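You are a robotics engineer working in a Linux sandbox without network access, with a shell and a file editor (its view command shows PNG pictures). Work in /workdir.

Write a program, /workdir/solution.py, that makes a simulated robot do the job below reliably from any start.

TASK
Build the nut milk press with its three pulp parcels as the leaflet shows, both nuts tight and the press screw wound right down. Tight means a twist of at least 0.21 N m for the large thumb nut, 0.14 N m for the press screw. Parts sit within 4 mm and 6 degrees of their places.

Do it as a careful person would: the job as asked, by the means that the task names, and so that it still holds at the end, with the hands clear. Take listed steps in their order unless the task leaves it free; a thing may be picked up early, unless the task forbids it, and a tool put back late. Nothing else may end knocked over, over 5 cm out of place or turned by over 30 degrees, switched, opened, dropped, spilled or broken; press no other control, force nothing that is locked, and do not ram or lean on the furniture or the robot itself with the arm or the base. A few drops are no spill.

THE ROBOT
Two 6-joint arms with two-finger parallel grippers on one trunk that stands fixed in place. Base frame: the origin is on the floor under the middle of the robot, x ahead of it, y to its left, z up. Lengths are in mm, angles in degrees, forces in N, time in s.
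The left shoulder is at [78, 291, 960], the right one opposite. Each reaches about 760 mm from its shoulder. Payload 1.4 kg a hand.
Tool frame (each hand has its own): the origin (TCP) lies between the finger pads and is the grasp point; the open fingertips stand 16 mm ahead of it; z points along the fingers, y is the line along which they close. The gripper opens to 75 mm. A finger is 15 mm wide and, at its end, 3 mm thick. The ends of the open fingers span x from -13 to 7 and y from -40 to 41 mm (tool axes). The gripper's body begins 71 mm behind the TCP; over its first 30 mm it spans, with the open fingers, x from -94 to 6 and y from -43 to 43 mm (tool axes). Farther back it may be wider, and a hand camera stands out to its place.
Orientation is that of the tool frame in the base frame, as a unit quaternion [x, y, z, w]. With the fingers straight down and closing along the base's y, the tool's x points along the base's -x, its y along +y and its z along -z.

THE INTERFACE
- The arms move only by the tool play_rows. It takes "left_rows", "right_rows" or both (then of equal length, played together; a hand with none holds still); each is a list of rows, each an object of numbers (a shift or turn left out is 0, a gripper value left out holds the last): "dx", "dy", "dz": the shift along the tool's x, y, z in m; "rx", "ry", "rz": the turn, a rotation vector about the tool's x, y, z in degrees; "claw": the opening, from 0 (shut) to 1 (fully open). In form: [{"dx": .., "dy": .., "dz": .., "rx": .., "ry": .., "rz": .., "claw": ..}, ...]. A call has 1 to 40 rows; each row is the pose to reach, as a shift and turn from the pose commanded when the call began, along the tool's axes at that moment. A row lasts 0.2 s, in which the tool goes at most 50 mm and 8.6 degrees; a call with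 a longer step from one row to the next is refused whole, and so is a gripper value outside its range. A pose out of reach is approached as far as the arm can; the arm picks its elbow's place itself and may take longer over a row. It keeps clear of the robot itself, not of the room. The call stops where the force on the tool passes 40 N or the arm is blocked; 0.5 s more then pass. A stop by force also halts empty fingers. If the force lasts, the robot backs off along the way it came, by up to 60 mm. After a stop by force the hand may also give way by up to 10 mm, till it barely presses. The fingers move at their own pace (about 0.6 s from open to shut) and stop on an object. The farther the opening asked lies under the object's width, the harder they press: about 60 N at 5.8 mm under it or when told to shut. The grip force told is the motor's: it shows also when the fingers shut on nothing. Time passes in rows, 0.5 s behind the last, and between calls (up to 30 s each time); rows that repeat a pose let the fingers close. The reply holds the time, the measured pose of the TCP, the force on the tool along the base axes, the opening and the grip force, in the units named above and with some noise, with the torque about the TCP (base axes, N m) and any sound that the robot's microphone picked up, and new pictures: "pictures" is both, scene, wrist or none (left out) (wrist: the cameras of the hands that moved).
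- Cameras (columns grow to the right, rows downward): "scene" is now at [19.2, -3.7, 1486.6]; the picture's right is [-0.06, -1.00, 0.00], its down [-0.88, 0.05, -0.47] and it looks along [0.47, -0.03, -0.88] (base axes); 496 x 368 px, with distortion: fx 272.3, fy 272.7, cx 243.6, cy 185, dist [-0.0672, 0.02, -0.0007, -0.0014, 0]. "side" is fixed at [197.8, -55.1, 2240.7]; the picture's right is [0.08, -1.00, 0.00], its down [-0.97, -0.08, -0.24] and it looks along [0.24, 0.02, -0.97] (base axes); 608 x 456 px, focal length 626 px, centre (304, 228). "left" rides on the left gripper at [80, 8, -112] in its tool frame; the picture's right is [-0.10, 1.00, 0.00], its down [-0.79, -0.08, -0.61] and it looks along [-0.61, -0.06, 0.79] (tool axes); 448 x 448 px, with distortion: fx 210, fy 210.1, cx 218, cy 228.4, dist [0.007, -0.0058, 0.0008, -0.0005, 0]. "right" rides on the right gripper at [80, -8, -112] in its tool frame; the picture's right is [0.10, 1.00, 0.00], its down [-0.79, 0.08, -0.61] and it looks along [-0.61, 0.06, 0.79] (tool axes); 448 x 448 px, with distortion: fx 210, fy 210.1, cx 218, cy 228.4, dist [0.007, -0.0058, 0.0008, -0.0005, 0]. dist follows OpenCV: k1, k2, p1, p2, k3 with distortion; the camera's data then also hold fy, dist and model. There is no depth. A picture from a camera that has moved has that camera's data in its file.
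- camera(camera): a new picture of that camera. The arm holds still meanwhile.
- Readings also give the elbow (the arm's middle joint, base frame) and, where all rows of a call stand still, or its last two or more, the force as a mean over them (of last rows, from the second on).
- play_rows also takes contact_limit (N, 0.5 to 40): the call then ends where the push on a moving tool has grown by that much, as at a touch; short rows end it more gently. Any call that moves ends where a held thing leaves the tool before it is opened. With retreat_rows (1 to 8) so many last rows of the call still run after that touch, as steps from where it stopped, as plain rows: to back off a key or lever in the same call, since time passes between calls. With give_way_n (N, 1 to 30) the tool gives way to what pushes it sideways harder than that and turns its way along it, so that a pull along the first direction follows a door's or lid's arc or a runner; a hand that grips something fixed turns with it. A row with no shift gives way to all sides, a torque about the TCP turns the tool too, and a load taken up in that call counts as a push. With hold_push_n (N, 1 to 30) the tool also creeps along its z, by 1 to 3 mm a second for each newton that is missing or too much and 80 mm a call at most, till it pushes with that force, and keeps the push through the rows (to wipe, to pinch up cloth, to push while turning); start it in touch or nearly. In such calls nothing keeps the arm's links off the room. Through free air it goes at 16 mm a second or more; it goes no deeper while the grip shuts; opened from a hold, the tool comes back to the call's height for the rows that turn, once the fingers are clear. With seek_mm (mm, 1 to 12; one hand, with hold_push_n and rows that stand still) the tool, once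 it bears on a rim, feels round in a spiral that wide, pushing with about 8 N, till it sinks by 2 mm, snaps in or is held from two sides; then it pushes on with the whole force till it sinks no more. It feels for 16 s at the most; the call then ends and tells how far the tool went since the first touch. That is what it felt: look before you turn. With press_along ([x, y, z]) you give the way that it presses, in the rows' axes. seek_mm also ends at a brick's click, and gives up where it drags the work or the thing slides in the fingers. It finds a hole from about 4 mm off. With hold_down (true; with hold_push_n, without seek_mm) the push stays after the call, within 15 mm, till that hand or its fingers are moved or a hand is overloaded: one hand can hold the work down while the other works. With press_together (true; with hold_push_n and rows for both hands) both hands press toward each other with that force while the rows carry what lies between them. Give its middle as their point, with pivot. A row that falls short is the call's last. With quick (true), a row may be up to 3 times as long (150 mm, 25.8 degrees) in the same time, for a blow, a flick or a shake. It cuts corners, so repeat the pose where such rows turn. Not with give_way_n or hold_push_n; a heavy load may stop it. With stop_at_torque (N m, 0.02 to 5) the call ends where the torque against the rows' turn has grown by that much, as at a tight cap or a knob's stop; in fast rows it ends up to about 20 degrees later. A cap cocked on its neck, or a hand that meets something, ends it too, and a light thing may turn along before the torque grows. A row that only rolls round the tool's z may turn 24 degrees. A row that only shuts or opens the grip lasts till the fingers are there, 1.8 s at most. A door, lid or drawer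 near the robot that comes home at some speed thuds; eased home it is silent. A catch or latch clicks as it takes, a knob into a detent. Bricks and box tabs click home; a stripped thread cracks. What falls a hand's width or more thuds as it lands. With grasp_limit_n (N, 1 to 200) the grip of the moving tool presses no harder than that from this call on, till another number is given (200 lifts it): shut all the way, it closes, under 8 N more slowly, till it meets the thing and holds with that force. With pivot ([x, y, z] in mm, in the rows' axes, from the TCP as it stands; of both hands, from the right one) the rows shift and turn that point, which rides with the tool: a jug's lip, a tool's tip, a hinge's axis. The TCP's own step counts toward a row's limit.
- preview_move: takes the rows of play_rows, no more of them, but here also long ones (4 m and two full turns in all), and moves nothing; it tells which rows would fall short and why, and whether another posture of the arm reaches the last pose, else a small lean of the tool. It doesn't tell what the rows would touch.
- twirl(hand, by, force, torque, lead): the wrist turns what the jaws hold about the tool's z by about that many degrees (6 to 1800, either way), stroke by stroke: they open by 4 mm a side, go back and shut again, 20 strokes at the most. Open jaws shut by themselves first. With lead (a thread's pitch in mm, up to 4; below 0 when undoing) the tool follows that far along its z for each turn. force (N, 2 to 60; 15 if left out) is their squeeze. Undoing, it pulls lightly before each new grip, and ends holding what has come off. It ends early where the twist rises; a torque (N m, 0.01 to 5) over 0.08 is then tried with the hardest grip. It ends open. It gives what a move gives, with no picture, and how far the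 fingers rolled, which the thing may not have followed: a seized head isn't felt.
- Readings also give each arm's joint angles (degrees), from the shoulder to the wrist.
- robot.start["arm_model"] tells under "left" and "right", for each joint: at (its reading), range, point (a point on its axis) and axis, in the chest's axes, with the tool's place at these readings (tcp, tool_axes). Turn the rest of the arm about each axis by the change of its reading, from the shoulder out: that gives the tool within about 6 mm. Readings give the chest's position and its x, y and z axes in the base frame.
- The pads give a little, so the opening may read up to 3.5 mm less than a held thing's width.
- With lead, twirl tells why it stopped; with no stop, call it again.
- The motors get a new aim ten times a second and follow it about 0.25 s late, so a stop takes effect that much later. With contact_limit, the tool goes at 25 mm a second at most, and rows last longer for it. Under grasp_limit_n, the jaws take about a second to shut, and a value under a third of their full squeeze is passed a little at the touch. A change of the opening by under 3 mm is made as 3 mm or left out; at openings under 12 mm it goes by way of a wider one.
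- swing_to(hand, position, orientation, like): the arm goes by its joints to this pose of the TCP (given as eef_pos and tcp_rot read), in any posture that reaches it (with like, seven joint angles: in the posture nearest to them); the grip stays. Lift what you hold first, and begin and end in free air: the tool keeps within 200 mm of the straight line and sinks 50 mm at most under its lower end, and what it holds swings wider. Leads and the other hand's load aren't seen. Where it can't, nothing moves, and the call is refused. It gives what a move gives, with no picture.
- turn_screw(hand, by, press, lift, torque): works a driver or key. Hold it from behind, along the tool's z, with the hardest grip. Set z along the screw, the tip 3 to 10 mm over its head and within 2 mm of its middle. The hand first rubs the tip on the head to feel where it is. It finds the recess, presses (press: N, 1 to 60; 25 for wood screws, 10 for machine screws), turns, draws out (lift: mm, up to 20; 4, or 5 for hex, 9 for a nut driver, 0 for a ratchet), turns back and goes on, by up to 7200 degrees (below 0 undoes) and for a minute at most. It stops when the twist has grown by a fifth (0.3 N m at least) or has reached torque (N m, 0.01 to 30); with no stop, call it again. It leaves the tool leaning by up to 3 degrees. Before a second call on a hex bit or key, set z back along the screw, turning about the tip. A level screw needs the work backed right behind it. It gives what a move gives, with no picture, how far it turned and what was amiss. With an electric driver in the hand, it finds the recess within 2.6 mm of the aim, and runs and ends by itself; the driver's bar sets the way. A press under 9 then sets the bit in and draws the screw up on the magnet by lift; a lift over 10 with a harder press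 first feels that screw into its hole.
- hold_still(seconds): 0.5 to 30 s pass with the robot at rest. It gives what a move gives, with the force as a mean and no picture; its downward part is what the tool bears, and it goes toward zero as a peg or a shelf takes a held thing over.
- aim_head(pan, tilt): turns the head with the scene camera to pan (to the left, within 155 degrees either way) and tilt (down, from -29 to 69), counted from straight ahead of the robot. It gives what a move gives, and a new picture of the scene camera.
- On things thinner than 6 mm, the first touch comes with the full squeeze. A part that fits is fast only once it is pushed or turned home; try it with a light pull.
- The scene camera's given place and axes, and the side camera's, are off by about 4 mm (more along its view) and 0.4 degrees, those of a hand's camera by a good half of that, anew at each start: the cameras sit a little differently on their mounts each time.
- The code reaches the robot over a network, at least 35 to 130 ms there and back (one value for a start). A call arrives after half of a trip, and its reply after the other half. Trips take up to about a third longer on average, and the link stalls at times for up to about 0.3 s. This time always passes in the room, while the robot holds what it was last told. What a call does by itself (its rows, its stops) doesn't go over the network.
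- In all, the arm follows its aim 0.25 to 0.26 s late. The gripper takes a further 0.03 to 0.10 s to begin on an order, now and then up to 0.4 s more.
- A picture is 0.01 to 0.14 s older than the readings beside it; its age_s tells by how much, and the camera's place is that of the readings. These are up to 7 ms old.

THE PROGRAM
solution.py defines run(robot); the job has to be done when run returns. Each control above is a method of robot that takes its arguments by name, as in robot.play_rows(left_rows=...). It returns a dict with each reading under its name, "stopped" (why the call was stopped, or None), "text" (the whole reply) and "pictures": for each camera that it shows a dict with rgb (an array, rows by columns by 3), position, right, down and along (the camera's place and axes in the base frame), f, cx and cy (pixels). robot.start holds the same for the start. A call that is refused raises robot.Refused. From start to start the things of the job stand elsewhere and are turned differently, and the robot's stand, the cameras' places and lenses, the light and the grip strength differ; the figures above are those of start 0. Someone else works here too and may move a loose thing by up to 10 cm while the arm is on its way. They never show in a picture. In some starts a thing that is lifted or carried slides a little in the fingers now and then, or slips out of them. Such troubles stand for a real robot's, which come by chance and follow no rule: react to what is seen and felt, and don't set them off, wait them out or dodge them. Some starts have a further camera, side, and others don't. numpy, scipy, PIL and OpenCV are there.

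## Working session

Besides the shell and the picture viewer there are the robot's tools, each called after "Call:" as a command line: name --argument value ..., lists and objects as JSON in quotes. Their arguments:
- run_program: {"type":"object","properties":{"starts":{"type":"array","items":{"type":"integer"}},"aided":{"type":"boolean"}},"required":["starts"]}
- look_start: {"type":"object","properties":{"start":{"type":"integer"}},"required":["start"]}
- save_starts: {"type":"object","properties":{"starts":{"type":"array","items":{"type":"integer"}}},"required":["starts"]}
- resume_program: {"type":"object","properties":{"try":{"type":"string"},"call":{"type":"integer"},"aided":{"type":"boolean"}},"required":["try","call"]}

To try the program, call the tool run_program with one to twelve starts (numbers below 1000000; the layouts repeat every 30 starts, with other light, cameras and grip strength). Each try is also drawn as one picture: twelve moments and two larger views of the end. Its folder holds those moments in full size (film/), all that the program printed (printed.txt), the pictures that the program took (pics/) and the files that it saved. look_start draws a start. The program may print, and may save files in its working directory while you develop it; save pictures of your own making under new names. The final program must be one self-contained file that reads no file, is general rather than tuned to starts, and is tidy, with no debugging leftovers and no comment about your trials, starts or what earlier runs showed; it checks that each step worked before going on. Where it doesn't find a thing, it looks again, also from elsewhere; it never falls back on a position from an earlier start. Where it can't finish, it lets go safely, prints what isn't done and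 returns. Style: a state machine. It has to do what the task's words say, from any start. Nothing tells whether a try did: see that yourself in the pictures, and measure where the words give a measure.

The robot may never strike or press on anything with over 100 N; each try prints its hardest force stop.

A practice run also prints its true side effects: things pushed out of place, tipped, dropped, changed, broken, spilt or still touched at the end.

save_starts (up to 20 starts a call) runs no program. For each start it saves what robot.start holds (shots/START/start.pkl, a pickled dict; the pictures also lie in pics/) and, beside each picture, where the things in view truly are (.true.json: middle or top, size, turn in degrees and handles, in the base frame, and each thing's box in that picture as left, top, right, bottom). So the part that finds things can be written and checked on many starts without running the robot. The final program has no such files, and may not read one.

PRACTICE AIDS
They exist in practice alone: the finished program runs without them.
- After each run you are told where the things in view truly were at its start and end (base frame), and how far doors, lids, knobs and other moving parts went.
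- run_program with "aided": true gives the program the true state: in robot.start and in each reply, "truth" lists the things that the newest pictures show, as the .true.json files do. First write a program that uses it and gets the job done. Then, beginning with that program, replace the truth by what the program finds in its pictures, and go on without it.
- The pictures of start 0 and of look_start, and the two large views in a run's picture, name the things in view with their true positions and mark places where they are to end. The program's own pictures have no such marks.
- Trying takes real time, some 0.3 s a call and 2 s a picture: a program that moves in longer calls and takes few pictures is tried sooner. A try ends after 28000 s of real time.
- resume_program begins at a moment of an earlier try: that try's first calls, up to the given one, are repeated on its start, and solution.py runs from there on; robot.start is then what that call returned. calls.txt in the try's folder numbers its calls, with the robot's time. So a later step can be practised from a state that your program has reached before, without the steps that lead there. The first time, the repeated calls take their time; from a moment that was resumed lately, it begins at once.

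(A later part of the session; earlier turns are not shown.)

Call:
run_program --starts '[102,103,104,105,106,107,108,109,110,111,112,113]' --aided true

```text
start 102: the program ran to its end; ended at 3013 s after 1863 calls; force stops 4, the hardest at 40 N; side effects: none; picture: runs/021_start102/film.png
truly, at the start (base frame, mm): press base middle [506.0, 189.0, 846.0], turned -89.0 degrees; catch cup middle [354.0, 149.0, 758.0], turned -87.0 degrees; brass sieve middle [264.0, 123.0, 752.0], turned 48.0 degrees; drip pan middle [579.0, -24.0, 748.0], turned -85.0 degrees; short drain rack middle [612.0, -191.0, 745.0], turned -124.0 degrees; pulp parcel middle [392.0, 21.0, 748.0], turned -6.0 degrees; long press rack middle [428.0, 456.0, 744.0], turned -87.0 degrees; pulp parcel middle [434.0, -72.0, 748.0], turned 2.0 degrees; long press rack middle [514.0, 465.0, 744.0], turned -91.0 degrees; pulp parcel middle [429.0, -165.0, 748.0], turned 0.0 degrees; pressing board middle [612.0, 461.0, 748.0], turned -100.0 degrees; red thrust block middle [285.0, 227.0, 748.0], turned 5.0 degrees; green cross bar middle [327.0, 490.0, 747.0], turned -98.0 degrees; steel collar middle [289.0, 27.0, 744.0], turned 1.0 degrees; steel collar middle [303.0, 326.0, 744.0], turned 14.0 degrees; large thumb nut middle [334.0, -87.0, 747.0], turned -82.0 degrees
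truly, at the end (base frame, mm): press base middle [341.0, 412.0, 846.0], turned -79.0 degrees; catch cup middle [279.0, 400.0, 772.0], turned -17.0 degrees; brass sieve middle [279.0, 400.0, 790.0], turned 119.0 degrees; drip pan middle [349.0, 413.0, 816.0], turned -79.0 degrees; short drain rack middle [367.0, 416.0, 817.0], turned -80.0 degrees; pulp parcel middle [369.0, 413.0, 830.0], turned 100.0 degrees; long press rack middle [368.0, 418.0, 866.0], turned -79.0 degrees; pulp parcel middle [368.0, 414.0, 854.0], turned 101.0 degrees; long press rack middle [368.0, 417.0, 842.0], turned -79.0 degrees; pulp parcel middle [368.0, 415.0, 878.0], turned -80.0 degrees; pressing board middle [367.0, 417.0, 894.0], turned -80.0 degrees; red thrust block middle [366.0, 416.0, 906.0], turned 30.0 degrees; green cross bar middle [367.0, 416.0, 925.0], turned -79.0 degrees; steel collar middle [349.0, 512.0, 936.0], turned 41.0 degrees; steel collar middle [385.0, 321.0, 936.0], turned 9.0 degrees; large thumb nut middle [350.0, 512.0, 947.0], turned 116.0 degrees
<211> Trouble: the left arm was stopped: out of reach
<248> Trouble: the left arm was stopped: out of reach
<274> Trouble: the left arm was stopped: stopped in row 15 (left hand): the force on the tool passed its limit at 40 N (the readings are from after the stop); the commanded pose is now the measured one
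<304> Trouble: the left arm was stopped: stopped in row 15 (left hand): the force on the tool passed its limit at 40 N (the readings are from after the stop); the commanded pose is now the measured one
<312> Trouble: the left arm was stopped: stopped in row 15 (left hand): the force on the tool passed its limit at 40 N (the readings are from after the stop); the commanded pose is now the measured one
<322> Trouble: the left arm was stopped: stopped in row 6 (left hand): the force on the tool passed its limit at 40 N (the readings are from after the stop); the commanded pose is now the measured one
<394> Trouble: the cup does not sit
<431> Step 1 done: cup
<466> Step 2 done: sieve
<526> Step 3 done: pan
<598> Step 4 done: short rack
<634> Step 5 done: parcel
<684> Step 6 done: rack
<722> Step 7 done: parcel
<768> Step 8 done: rack
<827> Step 9 done: parcel
<897> Step 10 done: board
<932> Step 11 done: block
<1003> Step 12 done: bar
<1038> Step 13 done: collar
<1072> Step 14 done: collar
<1355> Step 15 done: nut
<1592> Step 16 done: nut
<1675> Trouble: the left arm was stopped: stopped in row 13 (left hand): the held thing left the tool; the commanded pose is now the measured one
<1807> Step 17 done: screw
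<1863> The press is built.
END 17

start 103: the program ran to its end; ended at 749 s after 490 calls; force stops 0; side effects: none; picture: runs/021_start103/film.png
truly, at the start (base frame, mm): press base middle [514.0, 135.0, 846.0], turned -89.0 degrees; catch cup middle [288.0, 321.0, 758.0], turned -157.0 degrees; brass sieve middle [273.0, 22.0, 752.0], turned -101.0 degrees; drip pan middle [588.0, -72.0, 748.0], turned -90.0 degrees; short drain rack middle [682.0, -253.0, 745.0], turned -92.0 degrees; pulp parcel middle [447.0, -32.0, 748.0], turned -1.0 degrees; long press rack middle [436.0, 420.0, 744.0], turned -98.0 degrees; pulp parcel middle [442.0, -143.0, 748.0], turned -6.0 degrees; long press rack middle [530.0, 434.0, 744.0], turned 89.0 degrees; pulp parcel middle [470.0, -276.0, 748.0], turned -116.0 degrees; pressing board middle [659.0, 362.0, 748.0], turned 91.0 degrees; red thrust block middle [330.0, 115.0, 748.0], turned 14.0 degrees; green cross bar middle [352.0, 539.0, 747.0], turned -94.0 degrees; steel collar middle [352.0, -62.0, 744.0], turned 106.0 degrees; steel collar middle [314.0, -175.0, 744.0], turned -111.0 degrees; large thumb nut middle [342.0, -8.0, 747.0], turned 97.0 degrees
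truly, at the end (base frame, mm): press base middle [378.0, 363.0, 846.0], turned -94.0 degrees; catch cup middle [316.0, 366.0, 772.0], turned -146.0 degrees; brass sieve middle [314.0, 366.0, 790.0], turned -30.0 degrees; drip pan middle [386.0, 361.0, 816.0], turned -94.0 degrees; short drain rack middle [406.0, 361.0, 817.0], turned -94.0 degrees; pulp parcel middle [447.0, -32.0, 748.0], turned -1.0 degrees; long press rack middle [503.0, 581.0, 744.0], turned -45.0 degrees; pulp parcel middle [442.0, -143.0, 748.0], turned -6.0 degrees; long press rack middle [291.0, 638.0, 744.0], turned 89.0 degrees; pulp parcel middle [470.0, -276.0, 748.0], turned -116.0 degrees; pressing board middle [659.0, 362.0, 748.0], turned 91.0 degrees; red thrust block middle [330.0, 115.0, 748.0], turned 14.0 degrees; green cross bar middle [360.0, 648.0, 747.0], turned -90.0 degrees; steel collar middle [352.0, -62.0, 744.0], turned 106.0 degrees; steel collar middle [314.0, -175.0, 744.0], turned -111.0 degrees; large thumb nut middle [342.0, -8.0, 747.0], turned 97.0 degrees
<261> Step 1 done: cup
<298> Step 2 done: sieve
<358> Step 3 done: pan
<449> Trouble: the short rack does not sit
<456> Trouble: no way to take the short rack off the press
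<461> Trouble: no way to take the short rack off the press
<466> Trouble: no way to take the short rack off the press
<471> Trouble: no way to take the short rack off the press
<476> Trouble: no way to take the short rack off the press
<481> Trouble: no way to take the short rack off the press
<486> Trouble: no way to take the short rack off the press
<490> Not done: short rack, parcel, rack, parcel, rack, parcel, board, block, bar, collar, collar, nut, nut, screw
END 3

start 104: the program ran to its end; ended at 1429 s after 755 calls; force stops 0; side effects: none; picture: runs/021_start104/film.png
truly, at the start (base frame, mm): press base middle [594.0, 144.0, 846.0], turned 92.0 degrees; catch cup middle [278.0, 33.0, 758.0], turned -177.0 degrees; brass sieve middle [332.0, -285.0, 752.0], turned 87.0 degrees; drip pan middle [589.0, -88.0, 748.0], turned -100.0 degrees; short drain rack middle [696.0, -265.0, 745.0], turned 61.0 degrees; pulp parcel middle [431.0, -33.0, 748.0], turned -13.0 degrees; long press rack middle [426.0, 432.0, 744.0], turned -89.0 degrees; pulp parcel middle [425.0, -126.0, 748.0], turned 0.0 degrees; long press rack middle [514.0, 409.0, 744.0], turned -92.0 degrees; pulp parcel middle [441.0, -200.0, 748.0], turned 2.0 degrees; pressing board middle [625.0, 415.0, 748.0], turned -108.0 degrees; red thrust block middle [344.0, 90.0, 748.0], turned 0.0 degrees; green cross bar middle [334.0, 398.0, 747.0], turned -80.0 degrees; steel collar middle [425.0, 38.0, 744.0], turned -156.0 degrees; steel collar middle [413.0, 106.0, 744.0], turned -4.0 degrees; large thumb nut middle [299.0, -31.0, 747.0], turned 102.0 degrees
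truly, at the end (base frame, mm): press base middle [431.0, 383.0, 846.0], turned 102.0 degrees; catch cup middle [486.0, 395.0, 779.0], turned -89.0 degrees; brass sieve middle [332.0, -285.0, 752.0], turned 87.0 degrees; drip pan middle [589.0, -88.0, 748.0], turned -100.0 degrees; short drain rack middle [696.0, -265.0, 745.0], turned 61.0 degrees; pulp parcel middle [431.0, -33.0, 748.0], turned -13.0 degrees; long press rack middle [457.0, 707.0, 744.0], turned -90.0 degrees; pulp parcel middle [425.0, -126.0, 748.0], turned 0.0 degrees; long press rack middle [373.0, 677.0, 744.0], turned -90.0 degrees; pulp parcel middle [441.0, -200.0, 748.0], turned 2.0 degrees; pressing board middle [286.0, 652.0, 748.0], turned -90.0 degrees; red thrust block middle [344.0, 90.0, 748.0], turned 0.0 degrees; green cross bar middle [296.0, 232.0, 747.0], turned 90.0 degrees; steel collar middle [425.0, 38.0, 744.0], turned -156.0 degrees; steel collar middle [413.0, 106.0, 744.0], turned -4.0 degrees; large thumb nut middle [299.0, -31.0, 747.0], turned 102.0 degrees
<302> Trouble: the cup is not seen on the press
<366> Trouble: the cup is not seen on the press
<430> Trouble: the cup is not seen on the press
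<494> Trouble: the cup is not seen on the press
<558> Trouble: the cup is not seen on the press
<622> Trouble: the cup is not seen on the press
<686> Trouble: the cup is not seen on the press
<750> Trouble: the cup is not seen on the press
<755> Not done: cup, sieve, pan, short rack, parcel, rack, parcel, rack, parcel, board, block, bar, collar, collar, nut, nut, screw
END 0

start 105: the program ran to its end; ended at 3498 s after 2078 calls; force stops 0; side effects: none; picture: runs/021_start105/film.png
truly, at the start (base frame, mm): press base middle [672.0, 97.0, 846.0], turned -93.0 degrees; catch cup middle [487.0, 31.0, 758.0], turned 125.0 degrees; brass sieve middle [362.0, 307.0, 752.0], turned -47.0 degrees; drip pan middle [687.0, -110.0, 748.0], turned 0.0 degrees; short drain rack middle [753.0, -274.0, 745.0], turned -24.0 degrees; pulp parcel middle [476.0, -64.0, 748.0], turned 4.0 degrees; long press rack middle [526.0, 353.0, 744.0], turned -93.0 degrees; pulp parcel middle [535.0, -154.0, 748.0], turned 0.0 degrees; long press rack middle [615.0, 384.0, 744.0], turned -90.0 degrees; pulp parcel middle [575.0, -271.0, 748.0], turned 135.0 degrees; pressing board middle [705.0, 371.0, 748.0], turned -96.0 degrees; red thrust block middle [371.0, 151.0, 748.0], turned -22.0 degrees; green cross bar middle [452.0, 403.0, 747.0], turned -88.0 degrees; steel collar middle [401.0, -337.0, 744.0], turned -82.0 degrees; steel collar middle [388.0, -88.0, 744.0], turned -116.0 degrees; large thumb nut middle [409.0, -196.0, 747.0], turned -105.0 degrees
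truly, at the end (base frame, mm): press base middle [401.0, 330.0, 846.0], turned -86.0 degrees; catch cup middle [338.0, 326.0, 772.0], turned 54.0 degrees; brass sieve middle [337.0, 326.0, 790.0], turned -42.0 degrees; drip pan middle [409.0, 330.0, 816.0], turned -86.0 degrees; short drain rack middle [427.0, 332.0, 817.0], turned 94.0 degrees; pulp parcel middle [428.0, 329.0, 830.0], turned -86.0 degrees; long press rack middle [429.0, 332.0, 842.0], turned -86.0 degrees; pulp parcel middle [428.0, 330.0, 854.0], turned -86.0 degrees; long press rack middle [428.0, 332.0, 866.0], turned -86.0 degrees; pulp parcel middle [428.0, 332.0, 878.0], turned 94.0 degrees; pressing board middle [427.0, 333.0, 894.0], turned -86.0 degrees; red thrust block middle [426.0, 333.0, 906.0], turned 13.0 degrees; green cross bar middle [428.0, 333.0, 925.0], turned -86.0 degrees; steel collar middle [434.0, 236.0, 936.0], turned -34.0 degrees; steel collar middle [421.0, 429.0, 936.0], turned -112.0 degrees; large thumb nut middle [421.0, 429.0, 947.0], turned 1.0 degrees
<301> Step 1 done: cup
<338> Step 2 done: sieve
<428> Step 3 done: pan
<495> Step 4 done: short rack
<556> Step 5 done: parcel
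<603> Step 6 done: rack
<658> Step 7 done: parcel
<729> Step 8 done: rack
<783> Step 9 done: parcel
<848> Step 10 done: board
<880> Trouble: the block does not sit
<894> Trouble: the left arm was stopped: stopped in row 1 (left hand): the held thing left the tool; the commanded pose is now the measured one
<938> Trouble: the block does not sit
<978> Trouble: the block does not sit
<1017> Trouble: the block does not sit
<1026> Step 11 done: block
<1062> Step 12 done: bar
<1098> Step 13 done: collar
<1158> Step 14 done: collar
<1219> Trouble: the left arm was stopped: stopped in row 15 (left hand): the held thing left the tool; the commanded pose is now the measured one
<1370> Step 15 done: nut
<1700> Trouble: the left arm was stopped: stopped in row 31 (left hand): the held thing left the tool; the commanded pose is now the measured one
<1798> Trouble: the left arm was stopped: stopped in row 26 (left hand): the held thing left the tool; the commanded pose is now the measured one
<1841> Step 16 done: nut
<1879> Trouble: the left arm was stopped: stopped in row 12 (left hand): the held thing left the tool; the commanded pose is now the measured one
<2023> Step 17 done: screw
<2078> The press is built.
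END 17

start 106: the program ran to its end; ended at 785 s after 491 calls; force stops 0; side effects: press grid is still touched; picture: runs/021_start106/film.png
truly, at the start (base frame, mm): press base middle [502.0, 147.0, 846.0], turned -81.0 degrees; catch cup middle [225.0, 426.0, 758.0], turned 33.0 degrees; brass sieve middle [239.0, 100.0, 752.0], turned 106.0 degrees; drip pan middle [540.0, -84.0, 748.0], turned 5.0 degrees; short drain rack middle [664.0, -196.0, 745.0], turned 86.0 degrees; pulp parcel middle [314.0, -22.0, 748.0], turned 26.0 degrees; long press rack middle [382.0, 410.0, 744.0], turned -92.0 degrees; pulp parcel middle [391.0, -167.0, 748.0], turned 0.0 degrees; long press rack middle [487.0, 445.0, 744.0], turned 102.0 degrees; pulp parcel middle [332.0, -296.0, 748.0], turned -10.0 degrees; pressing board middle [599.0, 514.0, 748.0], turned -98.0 degrees; red thrust block middle [233.0, 221.0, 748.0], turned -31.0 degrees; green cross bar middle [298.0, 429.0, 747.0], turned -90.0 degrees; steel collar middle [335.0, 99.0, 744.0], turned -69.0 degrees; steel collar middle [234.0, -208.0, 744.0], turned -158.0 degrees; large thumb nut middle [261.0, -108.0, 747.0], turned -108.0 degrees
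truly, at the end (base frame, mm): press base middle [336.0, 372.0, 846.0], turned -73.0 degrees; catch cup middle [276.0, 354.0, 772.0], turned -3.0 degrees; brass sieve middle [276.0, 354.0, 790.0], turned 173.0 degrees; drip pan middle [345.0, 375.0, 816.0], turned -73.0 degrees; short drain rack middle [368.0, 383.0, 848.0], turned 107.0 degrees; pulp parcel middle [314.0, -22.0, 748.0], turned 26.0 degrees; long press rack middle [392.0, 583.0, 744.0], turned 165.0 degrees; pulp parcel middle [391.0, -167.0, 748.0], turned 0.0 degrees; long press rack middle [225.0, 628.0, 744.0], turned 90.0 degrees; pulp parcel middle [332.0, -296.0, 748.0], turned -10.0 degrees; pressing board middle [599.0, 514.0, 748.0], turned -98.0 degrees; red thrust block middle [233.0, 221.0, 748.0], turned -31.0 degrees; green cross bar middle [393.0, 653.0, 747.0], turned 164.0 degrees; steel collar middle [335.0, 99.0, 744.0], turned -69.0 degrees; steel collar middle [234.0, -208.0, 744.0], turned -158.0 degrees; large thumb nut middle [261.0, -108.0, 747.0], turned -108.0 degrees
<210> Step 1 done: cup
<244> Step 2 done: sieve
<246> Trouble: the pan has been moved
<310> Step 3 done: pan
<474> Trouble: the short rack does not go in
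<477> Trouble: no place to set the short rack down
<479> Trouble: no place to set the short rack down
<481> Trouble: no place to set the short rack down
<483> Trouble: no place to set the short rack down
<485> Trouble: no place to set the short rack down
<487> Trouble: no place to set the short rack down
<489> Trouble: no place to set the short rack down
<491> Not done: short rack, parcel, rack, parcel, rack, parcel, board, block, bar, collar, collar, nut, nut, screw
END 3

start 107: the program ran to its end; ended at 510 s after 280 calls; force stops 0; side effects: none; picture: runs/021_start107/film.png
truly, at the start (base frame, mm): press base middle [503.0, 166.0, 846.0], turned -8.0 degrees; catch cup middle [299.0, 112.0, 758.0], turned -175.0 degrees; brass sieve middle [223.0, 166.0, 752.0], turned 85.0 degrees; drip pan middle [546.0, -59.0, 748.0], turned 67.0 degrees; short drain rack middle [548.0, -261.0, 745.0], turned 106.0 degrees; pulp parcel middle [342.0, -46.0, 748.0], turned -5.0 degrees; long press rack middle [370.0, 418.0, 744.0], turned -91.0 degrees; pulp parcel middle [400.0, -154.0, 748.0], turned 106.0 degrees; long press rack middle [476.0, 480.0, 744.0], turned -93.0 degrees; pulp parcel middle [379.0, -283.0, 748.0], turned -98.0 degrees; pressing board middle [589.0, 472.0, 748.0], turned 97.0 degrees; red thrust block middle [248.0, 260.0, 748.0], turned 82.0 degrees; green cross bar middle [289.0, 469.0, 747.0], turned -94.0 degrees; steel collar middle [291.0, 23.0, 744.0], turned 70.0 degrees; steel collar middle [288.0, -250.0, 744.0], turned 120.0 degrees; large thumb nut middle [319.0, -149.0, 747.0], turned -122.0 degrees
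truly, at the end (base frame, mm): press base middle [429.0, 125.0, 846.0], turned 66.0 degrees; catch cup middle [484.0, 101.0, 772.0], turned -169.0 degrees; brass sieve middle [223.0, 166.0, 752.0], turned 85.0 degrees; drip pan middle [310.0, 703.0, 748.0], turned 60.0 degrees; short drain rack middle [548.0, -261.0, 745.0], turned 106.0 degrees; pulp parcel middle [342.0, -46.0, 748.0], turned -5.0 degrees; long press rack middle [370.0, 418.0, 744.0], turned -91.0 degrees; pulp parcel middle [400.0, -154.0, 748.0], turned 106.0 degrees; long press rack middle [476.0, 480.0, 744.0], turned -93.0 degrees; pulp parcel middle [379.0, -283.0, 748.0], turned -98.0 degrees; pressing board middle [589.0, 472.0, 748.0], turned 97.0 degrees; red thrust block middle [248.0, 260.0, 748.0], turned 82.0 degrees; green cross bar middle [289.0, 469.0, 747.0], turned -94.0 degrees; steel collar middle [291.0, 23.0, 744.0], turned 70.0 degrees; steel collar middle [288.0, -250.0, 744.0], turned 120.0 degrees; large thumb nut middle [319.0, -149.0, 747.0], turned -122.0 degrees
<217> Step 1 done: cup
<219> Trouble: the left arm was stopped: out of reach
<227> Trouble: the left arm was stopped: out of reach
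<235> Trouble: the left arm was stopped: out of reach
<243> Trouble: the left arm was stopped: out of reach
<251> Trouble: the left arm was stopped: out of reach
<259> Trouble: the left arm was stopped: out of reach
<267> Trouble: the left arm was stopped: out of reach
<275> Trouble: the left arm was stopped: out of reach
<280> Not done: sieve, pan, short rack, parcel, rack, parcel, rack, parcel, board, block, bar, collar, collar, nut, nut, screw
END 1

start 108: the program ran to its end; ended at 2899 s after 1702 calls; force stops 0; side effects: none; picture: runs/021_start108/film.png
truly, at the start (base frame, mm): press base middle [565.0, 147.0, 846.0], turned -86.0 degrees; catch cup middle [366.0, 103.0, 758.0], turned 86.0 degrees; brass sieve middle [473.0, -307.0, 752.0], turned 40.0 degrees; drip pan middle [613.0, -64.0, 748.0], turned -89.0 degrees; short drain rack middle [592.0, -242.0, 745.0], turned 119.0 degrees; pulp parcel middle [421.0, -30.0, 748.0], turned 1.0 degrees; long press rack middle [415.0, 463.0, 744.0], turned -95.0 degrees; pulp parcel middle [426.0, -112.0, 748.0], turned 5.0 degrees; long press rack middle [540.0, 460.0, 744.0], turned -71.0 degrees; pulp parcel middle [425.0, -220.0, 748.0], turned 0.0 degrees; pressing board middle [763.0, 492.0, 748.0], turned -96.0 degrees; red thrust block middle [265.0, 168.0, 748.0], turned -175.0 degrees; green cross bar middle [307.0, 451.0, 747.0], turned -81.0 degrees; steel collar middle [288.0, -213.0, 744.0], turned 31.0 degrees; steel collar middle [274.0, 43.0, 744.0], turned 179.0 degrees; large thumb nut middle [314.0, -122.0, 747.0], turned -91.0 degrees
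truly, at the end (base frame, mm): press base middle [370.0, 433.0, 846.0], turned -62.0 degrees; catch cup middle [315.0, 404.0, 772.0], turned 142.0 degrees; brass sieve middle [314.0, 404.0, 790.0], turned 169.0 degrees; drip pan middle [377.0, 437.0, 816.0], turned -62.0 degrees; short drain rack middle [393.0, 445.0, 817.0], turned -63.0 degrees; pulp parcel middle [396.0, 444.0, 830.0], turned 118.0 degrees; long press rack middle [394.0, 446.0, 866.0], turned 118.0 degrees; pulp parcel middle [394.0, 446.0, 854.0], turned 118.0 degrees; long press rack middle [395.0, 446.0, 842.0], turned 118.0 degrees; pulp parcel middle [394.0, 447.0, 878.0], turned -63.0 degrees; pressing board middle [394.0, 446.0, 894.0], turned 118.0 degrees; red thrust block middle [392.0, 445.0, 906.0], turned -116.0 degrees; green cross bar middle [394.0, 445.0, 925.0], turned 118.0 degrees; steel collar middle [439.0, 360.0, 936.0], turned 103.0 degrees; steel collar middle [350.0, 531.0, 936.0], turned -94.0 degrees; large thumb nut middle [350.0, 531.0, 947.0], turned 145.0 degrees
<253> Step 1 done: cup
<256> Trouble: the sieve has been moved
<334> Step 2 done: sieve
<397> Step 3 done: pan
<452> Step 4 done: short rack
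<485> Step 5 done: parcel
<533> Step 6 done: rack
<587> Step 7 done: parcel
<631> Step 8 done: rack
<688> Step 9 done: parcel
<814> Step 10 done: board
<845> Trouble: the block does not sit
<854> Step 11 done: block
<888> Step 12 done: bar
<922> Step 13 done: collar
<986> Step 14 done: collar
<1183> Trouble: the left arm was stopped: stopped in row 31 (left hand): the held thing left the tool; the commanded pose is now the measured one
<1228> Step 15 done: nut
<1270> Trouble: the jaws missed the nut
<1313> Trouble: the left arm was stopped: stopped in row 15 (left hand): the held thing left the tool; the commanded pose is now the measured one
<1546> Step 16 done: nut
<1586> Trouble: the left arm was stopped: stopped in row 12 (left hand): the held thing left the tool; the commanded pose is now the measured one
<1701> Step 17 done: screw
<1702> The press is built.
END 17

start 109: the program ran to its end; ended at 1057 s after 628 calls; force stops 0; side effects: none; picture: runs/021_start109/film.png
truly, at the start (base frame, mm): press base middle [555.0, 152.0, 846.0], turned -94.0 degrees; catch cup middle [342.0, 253.0, 758.0], turned 101.0 degrees; brass sieve middle [337.0, -2.0, 752.0], turned 7.0 degrees; drip pan middle [608.0, -67.0, 748.0], turned -91.0 degrees; short drain rack middle [777.0, -213.0, 745.0], turned 85.0 degrees; pulp parcel middle [444.0, -25.0, 748.0], turned -6.0 degrees; long press rack middle [412.0, 420.0, 744.0], turned -86.0 degrees; pulp parcel middle [442.0, -119.0, 748.0], turned 0.0 degrees; long press rack middle [527.0, 415.0, 744.0], turned -83.0 degrees; pulp parcel middle [534.0, -193.0, 748.0], turned 7.0 degrees; pressing board middle [706.0, 466.0, 748.0], turned -23.0 degrees; red thrust block middle [350.0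, -97.0, 748.0], turned -83.0 degrees; green cross bar middle [342.0, 432.0, 747.0], turned -91.0 degrees; steel collar middle [649.0, -293.0, 744.0], turned 39.0 degrees; steel collar middle [482.0, -299.0, 744.0], turned 146.0 degrees; large thumb nut middle [404.0, -239.0, 747.0], turned -133.0 degrees
truly, at the end (base frame, mm): press base middle [360.0, 359.0, 846.0], turned -78.0 degrees; catch cup middle [299.0, 346.0, 772.0], turned 127.0 degrees; brass sieve middle [297.0, 346.0, 790.0], turned 64.0 degrees; drip pan middle [368.0, 360.0, 816.0], turned -78.0 degrees; short drain rack middle [387.0, 362.0, 817.0], turned 102.0 degrees; pulp parcel middle [391.0, 362.0, 830.0], turned 101.0 degrees; long press rack middle [471.0, 579.0, 744.0], turned -44.0 degrees; pulp parcel middle [442.0, -119.0, 748.0], turned 0.0 degrees; long press rack middle [318.0, 682.0, 744.0], turned -90.0 degrees; pulp parcel middle [508.0, -193.0, 748.0], turned -12.0 degrees; pressing board middle [706.0, 466.0, 748.0], turned -23.0 degrees; red thrust block middle [350.0, -97.0, 748.0], turned -83.0 degrees; green cross bar middle [542.0, 736.0, 747.0], turned -151.0 degrees; steel collar middle [649.0, -293.0, 744.0], turned 39.0 degrees; steel collar middle [482.0, -299.0, 744.0], turned 146.0 degrees; large thumb nut middle [404.0, -239.0, 747.0], turned -133.0 degrees
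<44> Trouble: the left arm was stopped: stopped in row 6 (left hand): the held thing left the tool; the commanded pose is now the measured one
<61> Trouble: the left arm was stopped: stopped in row 6 (left hand): the held thing left the tool; the commanded pose is now the measured one
<128> Trouble: the left arm does not reach along a line
<299> Trouble: the cup does not sit
<353> Step 1 done: cup
<393> Step 2 done: sieve
<450> Step 3 done: pan
<512> Trouble: the left arm was stopped: stopped in row 6 (left hand): the held thing left the tool; the commanded pose is now the measured one
<550> Step 4 done: short rack
<588> Trouble: the parcel does not sit
<594> Trouble: no way to take the parcel off the press
<599> Trouble: no way to take the parcel off the press
<604> Trouble: no way to take the parcel off the press
<609> Trouble: no way to take the parcel off the press
<614> Trouble: no way to take the parcel off the press
<619> Trouble: no way to take the parcel off the press
<624> Trouble: no way to take the parcel off the press
<628> Not done: parcel, rack, parcel, rack, parcel, board, block, bar, collar, collar, nut, nut, screw
END 4

start 110: the program ran to its end; ended at 461 s after 256 calls; force stops 0; side effects: none; picture: runs/021_start110/film.png
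truly, at the start (base frame, mm): press base middle [523.0, 92.0, 846.0], turned -88.0 degrees; catch cup middle [205.0, 295.0, 758.0], turned 30.0 degrees; brass sieve middle [267.0, -102.0, 752.0], turned 178.0 degrees; drip pan middle [552.0, -124.0, 748.0], turned 6.0 degrees; short drain rack middle [708.0, -280.0, 745.0], turned -116.0 degrees; pulp parcel middle [392.0, -79.0, 748.0], turned -5.0 degrees; long press rack middle [383.0, 346.0, 744.0], turned -92.0 degrees; pulp parcel middle [404.0, -200.0, 748.0], turned -15.0 degrees; long press rack middle [474.0, 370.0, 744.0], turned -93.0 degrees; pulp parcel middle [433.0, -359.0, 748.0], turned 17.0 degrees; pressing board middle [639.0, 434.0, 748.0], turned 3.0 degrees; red thrust block middle [386.0, 142.0, 748.0], turned -87.0 degrees; green cross bar middle [297.0, 432.0, 747.0], turned -92.0 degrees; steel collar middle [455.0, -269.0, 744.0], turned 72.0 degrees; steel collar middle [249.0, -180.0, 744.0], turned -175.0 degrees; large thumb nut middle [391.0, -283.0, 747.0], turned -69.0 degrees
truly, at the end (base frame, mm): press base middle [362.0, 295.0, 846.0], turned -93.0 degrees; catch cup middle [205.0, 295.0, 758.0], turned 30.0 degrees; brass sieve middle [267.0, -102.0, 752.0], turned 178.0 degrees; drip pan middle [552.0, -124.0, 748.0], turned 6.0 degrees; short drain rack middle [708.0, -280.0, 745.0], turned -116.0 degrees; pulp parcel middle [392.0, -79.0, 748.0], turned -5.0 degrees; long press rack middle [448.0, 513.0, 744.0], turned 180.0 degrees; pulp parcel middle [404.0, -200.0, 748.0], turned -15.0 degrees; long press rack middle [226.0, 585.0, 744.0], turned -90.0 degrees; pulp parcel middle [433.0, -359.0, 748.0], turned 17.0 degrees; pressing board middle [639.0,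 434.0, 748.0], turned 3.0 degrees; red thrust block middle [335.0, 54.0, 748.0], turned -102.0 degrees; green cross bar middle [295.0, 585.0, 747.0], turned -90.0 degrees; steel collar middle [455.0, -269.0, 744.0], turned 72.0 degrees; steel collar middle [249.0, -180.0, 744.0], turned -175.0 degrees; large thumb nut middle [391.0, -283.0, 747.0], turned -69.0 degrees
<195> Trouble: the left arm was stopped: out of reach
<203> Trouble: the left arm was stopped: out of reach
<211> Trouble: the left arm was stopped: out of reach
<219> Trouble: the left arm was stopped: out of reach
<227> Trouble: the left arm was stopped: out of reach
<235> Trouble: the left arm was stopped: out of reach
<243> Trouble: the left arm was stopped: out of reach
<251> Trouble: the left arm was stopped: out of reach
<256> Not done: cup, sieve, pan, short rack, parcel, rack, parcel, rack, parcel, board, block, bar, collar, collar, nut, nut, screw
END 0

start 111: the program ran to its end; ended at 1668 s after 1111 calls; force stops 0; side effects: none; picture: runs/021_start111/film.png
truly, at the start (base frame, mm): press base middle [586.0, 115.0, 846.0], turned 177.0 degrees; catch cup middle [416.0, 66.0, 758.0], turned -88.0 degrees; brass sieve middle [360.0, -23.0, 752.0], turned -104.0 degrees; drip pan middle [647.0, -121.0, 748.0], turned -82.0 degrees; short drain rack middle [679.0, -307.0, 745.0], turned 133.0 degrees; pulp parcel middle [488.0, -39.0, 748.0], turned -6.0 degrees; long press rack middle [460.0, 381.0, 744.0], turned -90.0 degrees; pulp parcel middle [488.0, -138.0, 748.0], turned -4.0 degrees; long press rack middle [548.0, 388.0, 744.0], turned -88.0 degrees; pulp parcel middle [489.0, -325.0, 748.0], turned -142.0 degrees; pressing board middle [691.0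, 364.0, 748.0], turned -108.0 degrees; red thrust block middle [330.0, 58.0, 748.0], turned 161.0 degrees; green cross bar middle [375.0, 383.0, 747.0], turned -81.0 degrees; steel collar middle [424.0, 212.0, 744.0], turned -150.0 degrees; steel collar middle [396.0, -231.0, 744.0], turned -28.0 degrees; large thumb nut middle [367.0, -166.0, 747.0], turned -103.0 degrees
truly, at the end (base frame, mm): press base middle [427.0, 364.0, 846.0], turned 106.0 degrees; catch cup middle [485.0, 380.0, 772.0], turned -42.0 degrees; brass sieve middle [484.0, 380.0, 790.0], turned -43.0 degrees; drip pan middle [417.0, 361.0, 816.0], turned 106.0 degrees; short drain rack middle [398.0, 356.0, 817.0], turned 106.0 degrees; pulp parcel middle [401.0, 354.0, 830.0], turned 106.0 degrees; long press rack middle [401.0, 356.0, 866.0], turned 106.0 degrees; pulp parcel middle [400.0, 358.0, 854.0], turned -75.0 degrees; long press rack middle [401.0, 357.0, 842.0], turned -74.0 degrees; pulp parcel middle [400.0, 358.0, 878.0], turned 105.0 degrees; pressing board middle [400.0, 357.0, 894.0], turned 106.0 degrees; red thrust block middle [398.0, 356.0, 906.0], turned -139.0 degrees; green cross bar middle [399.0, 356.0, 925.0], turned 106.0 degrees; steel collar middle [368.0, 207.0, 744.0], turned -122.0 degrees; steel collar middle [427.0, 263.0, 936.0], turned 22.0 degrees; large thumb nut middle [367.0, -166.0, 747.0], turned -103.0 degrees
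<257> Step 1 done: cup
<303> Step 2 done: sieve
<345> Trouble: the left arm was stopped: stopped in row 5 (left hand): the held thing left the tool; the commanded pose is now the measured one
<370> Trouble: the base is not where it was
<421> Step 3 done: pan
<484> Step 4 done: short rack
<540> Step 5 done: parcel
<588> Step 6 done: rack
<657> Step 7 done: parcel
<703> Trouble: the rack does not sit
<712> Step 8 done: rack
<771> Step 9 done: parcel
<845> Step 10 done: board
<880> Trouble: the block does not sit
<918> Trouble: the block does not sit
<927> Step 11 done: block
<993> Step 12 done: bar
<996> Trouble: the collar has been moved
<1047> Step 13 done: collar
<1050> Trouble: the collar has been moved
<1058> Trouble: the collar has been moved
<1066> Trouble: the collar has been moved
<1074> Trouble: the collar has been moved
<1082> Trouble: the collar has been moved
<1090> Trouble: the collar has been moved
<1098> Trouble: the collar has been moved
<1106> Trouble: the collar has been moved
<1111> Not done: collar, nut, nut, screw
END 13

start 112: the program ran to its end; ended at 2881 s after 1733 calls; force stops 0; side effects: none; picture: runs/021_start112/film.png
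truly, at the start (base frame, mm): press base middle [624.0, 75.0, 846.0], turned 0.0 degrees; catch cup middle [435.0, 32.0, 758.0], turned 23.0 degrees; brass sieve middle [351.0, -25.0, 752.0], turned -88.0 degrees; drip pan middle [676.0, -112.0, 748.0], turned -93.0 degrees; short drain rack middle [717.0, -299.0, 745.0], turned -96.0 degrees; pulp parcel middle [465.0, -80.0, 748.0], turned 10.0 degrees; long press rack middle [486.0, 359.0, 744.0], turned -88.0 degrees; pulp parcel middle [501.0, -164.0, 748.0], turned 7.0 degrees; long press rack middle [564.0, 365.0, 744.0], turned -91.0 degrees; pulp parcel middle [487.0, -256.0, 748.0], turned -12.0 degrees; pressing board middle [676.0, 369.0, 748.0], turned 78.0 degrees; red thrust block middle [342.0, -136.0, 748.0], turned -74.0 degrees; green cross bar middle [404.0, 366.0, 747.0], turned 90.0 degrees; steel collar middle [347.0, -313.0, 744.0], turned 74.0 degrees; steel collar middle [362.0, -240.0, 744.0], turned -117.0 degrees; large thumb nut middle [379.0, -190.0, 747.0], turned -96.0 degrees
truly, at the end (base frame, mm): press base middle [372.0, 343.0, 846.0], turned -82.0 degrees; catch cup middle [310.0, 335.0, 772.0], turned 61.0 degrees; brass sieve middle [309.0, 335.0, 790.0], turned -36.0 degrees; drip pan middle [380.0, 345.0, 816.0], turned -82.0 degrees; short drain rack middle [397.0, 346.0, 817.0], turned -82.0 degrees; pulp parcel middle [400.0, 345.0, 830.0], turned -84.0 degrees; long press rack middle [399.0, 348.0, 866.0], turned -83.0 degrees; pulp parcel middle [399.0, 345.0, 854.0], turned -83.0 degrees; long press rack middle [400.0, 347.0, 842.0], turned 98.0 degrees; pulp parcel middle [402.0, 348.0, 878.0], turned -81.0 degrees; pressing board middle [399.0, 347.0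, 894.0], turned 97.0 degrees; red thrust block middle [397.0, 347.0, 906.0], turned -6.0 degrees; green cross bar middle [400.0, 346.0, 925.0], turned 98.0 degrees; steel collar middle [412.0, 252.0, 936.0], turned 90.0 degrees; steel collar middle [386.0, 443.0, 936.0], turned 41.0 degrees; large thumb nut middle [387.0, 443.0, 947.0], turned 69.0 degrees
<273> Step 1 done: cup
<314> Step 2 done: sieve
<383> Step 3 done: pan
<462> Step 4 done: short rack
<525> Step 5 done: parcel
<576> Step 6 done: rack
<641> Step 7 done: parcel
<693> Trouble: the rack does not sit
<702> Step 8 done: rack
<755> Trouble: the parcel does not sit
<795> Trouble: the parcel does not sit
<804> Step 9 done: parcel
<883> Step 10 done: board
<915> Step 11 done: block
<980> Step 12 done: bar
<1038> Step 13 done: collar
<1102> Step 14 done: collar
<1172> Trouble: the left arm was stopped: stopped in row 12 (left hand): the held thing left the tool; the commanded pose is now the measured one
<1337> Step 15 done: nut
<1402> Trouble: the left arm was stopped: stopped in row 13 (left hand): the held thing left the tool; the commanded pose is now the measured one
<1573> Step 16 done: nut
<1615> Trouble: the left arm was stopped: stopped in row 12 (left hand): the held thing left the tool; the commanded pose is now the measured one
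<1731> Step 17 done: screw
<1733> The press is built.
END 17

start 113: the program ran to its end; ended at 1491 s after 1021 calls; force stops 0; side effects: none; picture: runs/021_start113/film.png
truly, at the start (base frame, mm): press base middle [573.0, 112.0, 846.0], turned -92.0 degrees; catch cup middle [374.0, 74.0, 758.0], turned -147.0 degrees; brass sieve middle [331.0, -208.0, 752.0], turned -78.0 degrees; drip pan middle [643.0, -124.0, 748.0], turned -98.0 degrees; short drain rack middle [641.0, -305.0, 745.0], turned -178.0 degrees; pulp parcel middle [461.0, -81.0, 748.0], turned -4.0 degrees; long press rack middle [477.0, 379.0, 744.0], turned -84.0 degrees; pulp parcel middle [498.0, -154.0, 748.0], turned 2.0 degrees; long press rack middle [601.0, 391.0, 744.0], turned -90.0 degrees; pulp parcel middle [491.0, -250.0, 748.0], turned 2.0 degrees; pressing board middle [756.0, 405.0, 748.0], turned 51.0 degrees; red thrust block middle [400.0, -4.0, 748.0], turned 143.0 degrees; green cross bar middle [363.0, 337.0, 747.0], turned 112.0 degrees; steel collar middle [398.0, -213.0, 744.0], turned -178.0 degrees; steel collar middle [333.0, -274.0, 744.0], turned 93.0 degrees; large thumb nut middle [367.0, -136.0, 747.0], turned -143.0 degrees
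truly, at the end (base frame, mm): press base middle [409.0, 316.0, 846.0], turned -98.0 degrees; catch cup middle [347.0, 324.0, 772.0], turned -83.0 degrees; brass sieve middle [345.0, 325.0, 790.0], turned 3.0 degrees; drip pan middle [417.0, 315.0, 816.0], turned -98.0 degrees; short drain rack middle [435.0, 312.0, 817.0], turned -98.0 degrees; pulp parcel middle [436.0, 308.0, 830.0], turned 80.0 degrees; long press rack middle [436.0, 313.0, 866.0], turned 82.0 degrees; pulp parcel middle [437.0, 313.0, 854.0], turned -99.0 degrees; long press rack middle [436.0, 313.0, 842.0], turned -98.0 degrees; pulp parcel middle [436.0, 311.0, 878.0], turned -99.0 degrees; pressing board middle [436.0, 312.0, 894.0], turned 82.0 degrees; red thrust block middle [434.0, 312.0, 906.0], turned -160.0 degrees; green cross bar middle [435.0, 312.0, 925.0], turned -98.0 degrees; steel collar middle [449.0, 407.0, 936.0], turned -45.0 degrees; steel collar middle [333.0, -274.0, 744.0], turned 93.0 degrees; large thumb nut middle [367.0, -136.0, 747.0], turned -143.0 degrees
<184> Trouble: the cup does not sit
<225> Step 1 done: cup
<227> Trouble: the sieve has been moved
<294> Step 2 done: sieve
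<352> Step 3 done: pan
<421> Step 4 done: short rack
<477> Step 5 done: parcel
<485> Trouble: the left arm was stopped: stopped in row 6 (left hand): the held thing left the tool; the commanded pose is now the measured one
<546> Step 6 done: rack
<562> Trouble: the right arm was stopped: stopped in row 16 (right hand): the held thing left the tool; the commanded pose is now the measured one
<622> Trouble: the parcel does not sit
<659> Step 7 done: parcel
<703> Step 8 done: rack
<758> Step 9 done: parcel
<788> Trouble: the left arm was stopped: stopped in row 5 (left hand): the held thing left the tool; the commanded pose is now the measured one
<842> Step 10 done: board
<876> Step 11 done: block
<916> Step 12 done: bar
<981> Trouble: the collar does not sit
<987> Trouble: no way to take the collar off the press
<992> Trouble: no way to take the collar off the press
<997> Trouble: no way to take the collar off the press
<1002> Trouble: no way to take the collar off the press
<1007> Trouble: no way to take the collar off the press
<1012> Trouble: no way to take the collar off the press
<1017> Trouble: no way to take the collar off the press
<1021> Not done: collar, collar, nut, nut, screw
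END 12
```

View /workdir/runs/021_start112/film.png

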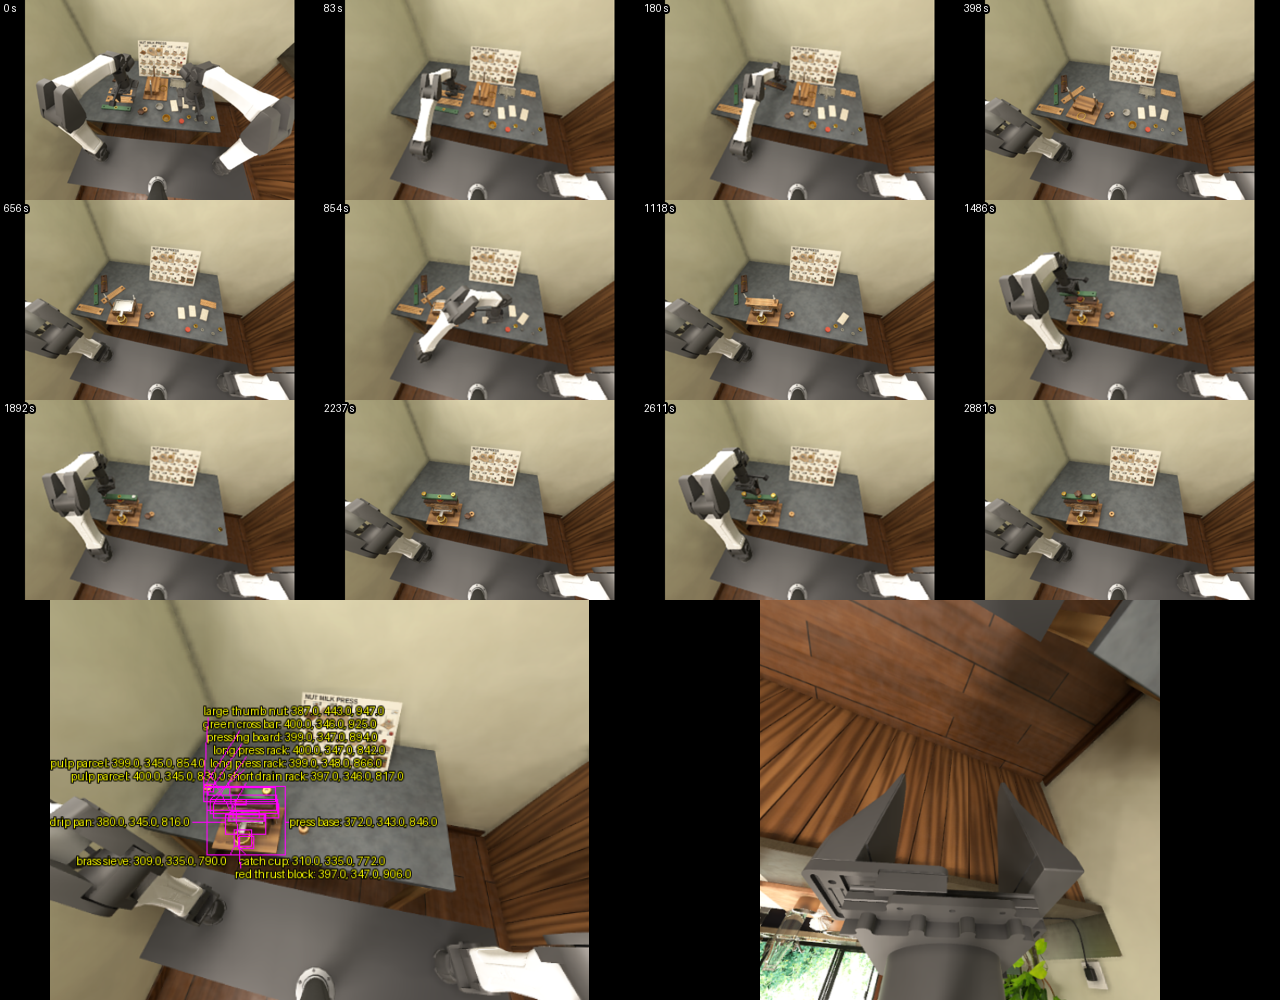

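```bash
cd /workdir; cat dev/tr.sh dev/load.py; ls runs/021_start112; grep -h STRIP runs/021_*/trace.txt
```

```text
# tr.sh RUN FROM TO : the trace between two points
awk -v a="[$2]" -v b="[$3]" '$1==a{p=1} $1==b{p=0} p' /workdir/runs/$1*/trace.txt | grep -v -E "${4:-^zzz}" | cut -c1-${5:-170}
import sys,glob,json,pickle,time;sys.path.insert(0,'/workdir/dev')
for f in sorted(glob.glob('/workdir/src/*.py'))+['/workdir/dev/harness.py']: exec(compile(open(f).read(),f,'exec'))
from plot import *
np.set_printoptions(precision=2,suppress=True,linewidth=200)
KIND={'press base':'base','catch cup':'cup','brass sieve':'sieve','drip pan':'pan','short drain rack':'short rack','pulp parcel':'parcel','long press rack':'rack','pressing board':'board','red thrust block':'block','green cross bar':'bar','steel collar':'collar','large thumb nut':'nut'}
def truth(s):
    th={}
    for f in glob.glob(f'/workdir/shots/{s%30}/pics/*.true.json'):
        for t in json.load(open(f))['things']: th[(t['name'],tuple(t['centre']))]=t
    return [(KIND[t['name']],flat(*t['centre'][:2],TABLE,t['yaw'])@flat(0,18*(t['name']=='drip pan'))) for t in th.values()]
def bright(rgb,z=2,gain=.7): return cv2.resize((255*(rgb/255.)**gain).astype(np.uint8),None,fx=z,fy=z,interpolation=cv2.INTER_CUBIC)
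def overlay(view,items,z=2,gain=.7):
    im=bright(view.rgb,z,gain)
    e=cv2.resize(view.free,None,fx=z,fy=z,interpolation=0);im[(cv2.dilate(e,np.ones((2,2)))>e)]=(0,0,255)
    for sh,T in items:
        ed=Edges(view,sh,T,items)
        for p in view.pixels(apply(T,ed.points)): cv2.circle(im,tuple(np.round(((p+.5)*z-.5)*16).astype(int)),int(6*z),(0,255,255),-1,cv2.LINE_AA,4)
    return im
class Run:
    def __init__(s,name):
        s.dir=glob.glob(f'/workdir/runs/{name}*')[0]; d=pickle.load(open(s.dir+'/log.pkl','rb')); s.log=d['log']; s.points=d['points']; s.sent=d.get('sent'); s.looked={l[0]:l for l in d['looked']}; s.calls={e[3]:e for e in s.log[1:]}
    def job(s,i):
        class R: Refused=KeyError
        return undump(s.points[i][2],R)
    def view(s,call):
        (c,p),=s.calls[call][2]['pictures'].items(); v=View(dict(p,rgb=cv2.imdecode(p['rgb'],1)))
        if call in s.looked:
            _,v.name,v.q,v.opening,v.T,v.mount,v.things=s.looked[call]
            v.blank([apply(inv(v.mount),p) for p in finger_pieces(v.opening)+[box_corners(b)+(0,0,6) for b in PALM]],2)
        return v
    def pics(s): return [c for c,e in s.calls.items() if e[2].get('pictures')]
    def show(s,call,z=1.4,over=True,crop=None):
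        v=s.view(call); im=overlay(v,[(SHAPES[t[0]],t[1]) for t in v.things],z) if over and call in s.looked else bright(v.rgb,z)
        if crop: im=np.ascontiguousarray(im[int(crop[1]*z):int(crop[3]*z),int(crop[0]*z):int(crop[2]*z)])
        cv2.putText(im,str(call),(4,16),0,.6,(255,255,0),2); return im
    def rows(s,a,b,arm='left'):
        for c in range(a,b+1):
            if c in s.calls and arm+'_eef_pos' in s.calls[c][2]:
                name,kw,rep,_=s.calls[c]; print(c,name,len(kw.get(arm+'_rows',[])),rep[arm+'_eef_pos'],[j for i,j in enumerate(rep[arm+'_joint angles']) if i!=2],rep[arm+'_force'],rep[arm+'_wrist_torque'],rep[arm+'_opening'],rep[arm+'_gripper_force'],rep['stopped'] or '')
def replay(r,upto=30):
    """The survey of a logged run, done anew."""
    class R: start=r.log[0][2]; Refused=KeyError
    J=Job(R); views={'left':[],'right':[]}
    for name,kw,rep,c in r.log[1:upto+1]:
        if name=='aim_head': J.world.search(r.view(c),head=True)
        elif name=='camera':
            arm=getattr(J,kw['camera']); v=r.view(c); v.free[2:-2,2:-2]=1; v.q,v.opening=arm.q,arm.opening; views[arm.name].append(v)
        else:
            for arm in J.arms: arm.read(rep)
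    for arm in (J.right,J.left):
        arm.find_mount(views[arm.name])
        for v in views[arm.name]: J.world.search(arm.take_in(v))
    return J
def ortho(view,T,z,xr,yr,k=4):
    xs,ys=np.arange(xr[0],xr[1],1/k),np.arange(yr[1],yr[0],-1/k); X,Y=np.meshgrid(xs,ys)
    uv=view.pixels(apply(T,np.c_[X.ravel(),Y.ravel(),np.full(X.size,z)])).reshape(*X.shape,2).astype(np.float32)
    im=cv2.remap(bright(view.rgb,1),uv[...,0],uv[...,1],cv2.INTER_CUBIC)
    for x in np.arange(np.ceil(xr[0]/10)*10,xr[1],10):
        for y in np.arange(np.ceil(yr[0]/10)*10,yr[1],10): cv2.circle(im,(int((x-xr[0])*k),int((yr[1]-y)*k)),2 if x==0 or y==0 else 1,(0,255,255),-1)
    return im
calls.txt
film
film.png
log.pkl
pics
printed.txt
solution.py
trace.txt
   STRIP screw 0.15 True -60.04 -59.40
   STRIP screw 0.30 True -59.40 -58.79
   STRIP screw 0.45 False -58.79 -24.95
   STRIP screw 0.60 False -24.95 6.35
   STRIP screw 0.80 False 6.35 37.75
   STRIP screw 1.00 False 37.75 70.90
   STRIP nut 0.15 True -59.41 -58.71
   STRIP nut 0.30 True -58.71 -55.64
   STRIP nut 0.45 False -55.64 -18.51
   STRIP nut 0.60 False -18.51 16.13
   STRIP nut 0.80 False 16.13 49.79
   STRIP nut 1.00 False 49.79 84.56
   STRIP screw 0.15 True -59.70 -58.60
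   STRIP screw 0.30 True -58.60 -57.04
   STRIP screw 0.45 True -57.04 -57.03
   STRIP screw 0.60 True -57.03 -54.67
   STRIP screw 0.80 False -54.67 -21.09
   STRIP screw 1.00 False -21.09 12.95
   STRIP screw 1.30 False 12.95 44.92
   STRIP nut 0.15 True -59.13 -52.87
   STRIP nut 0.30 True -52.87 -49.38
   STRIP nut 0.45 False -49.38 -14.59
   STRIP nut 0.60 False -14.59 21.04
   STRIP nut 0.80 False 21.04 58.44
   STRIP nut 1.00 False 58.44 97.23
```

```bash
cd /workdir && grep -n "^\[" runs/021_start112/trace.txt | awk '{print $1,$2,$4,$6,$8,$10}' | tail -75 | paste - - - | column -t | cut -c1-200; grep -h -o "~ [0-9]* {'[a-z ]*" runs/021_*/trace.txt | cut -d"'" -f2 | sort | uniq -c
```

```text
     18 left hand out of reach
     58 stopped in row 
   1353 stops so farbash: column: command not found
```

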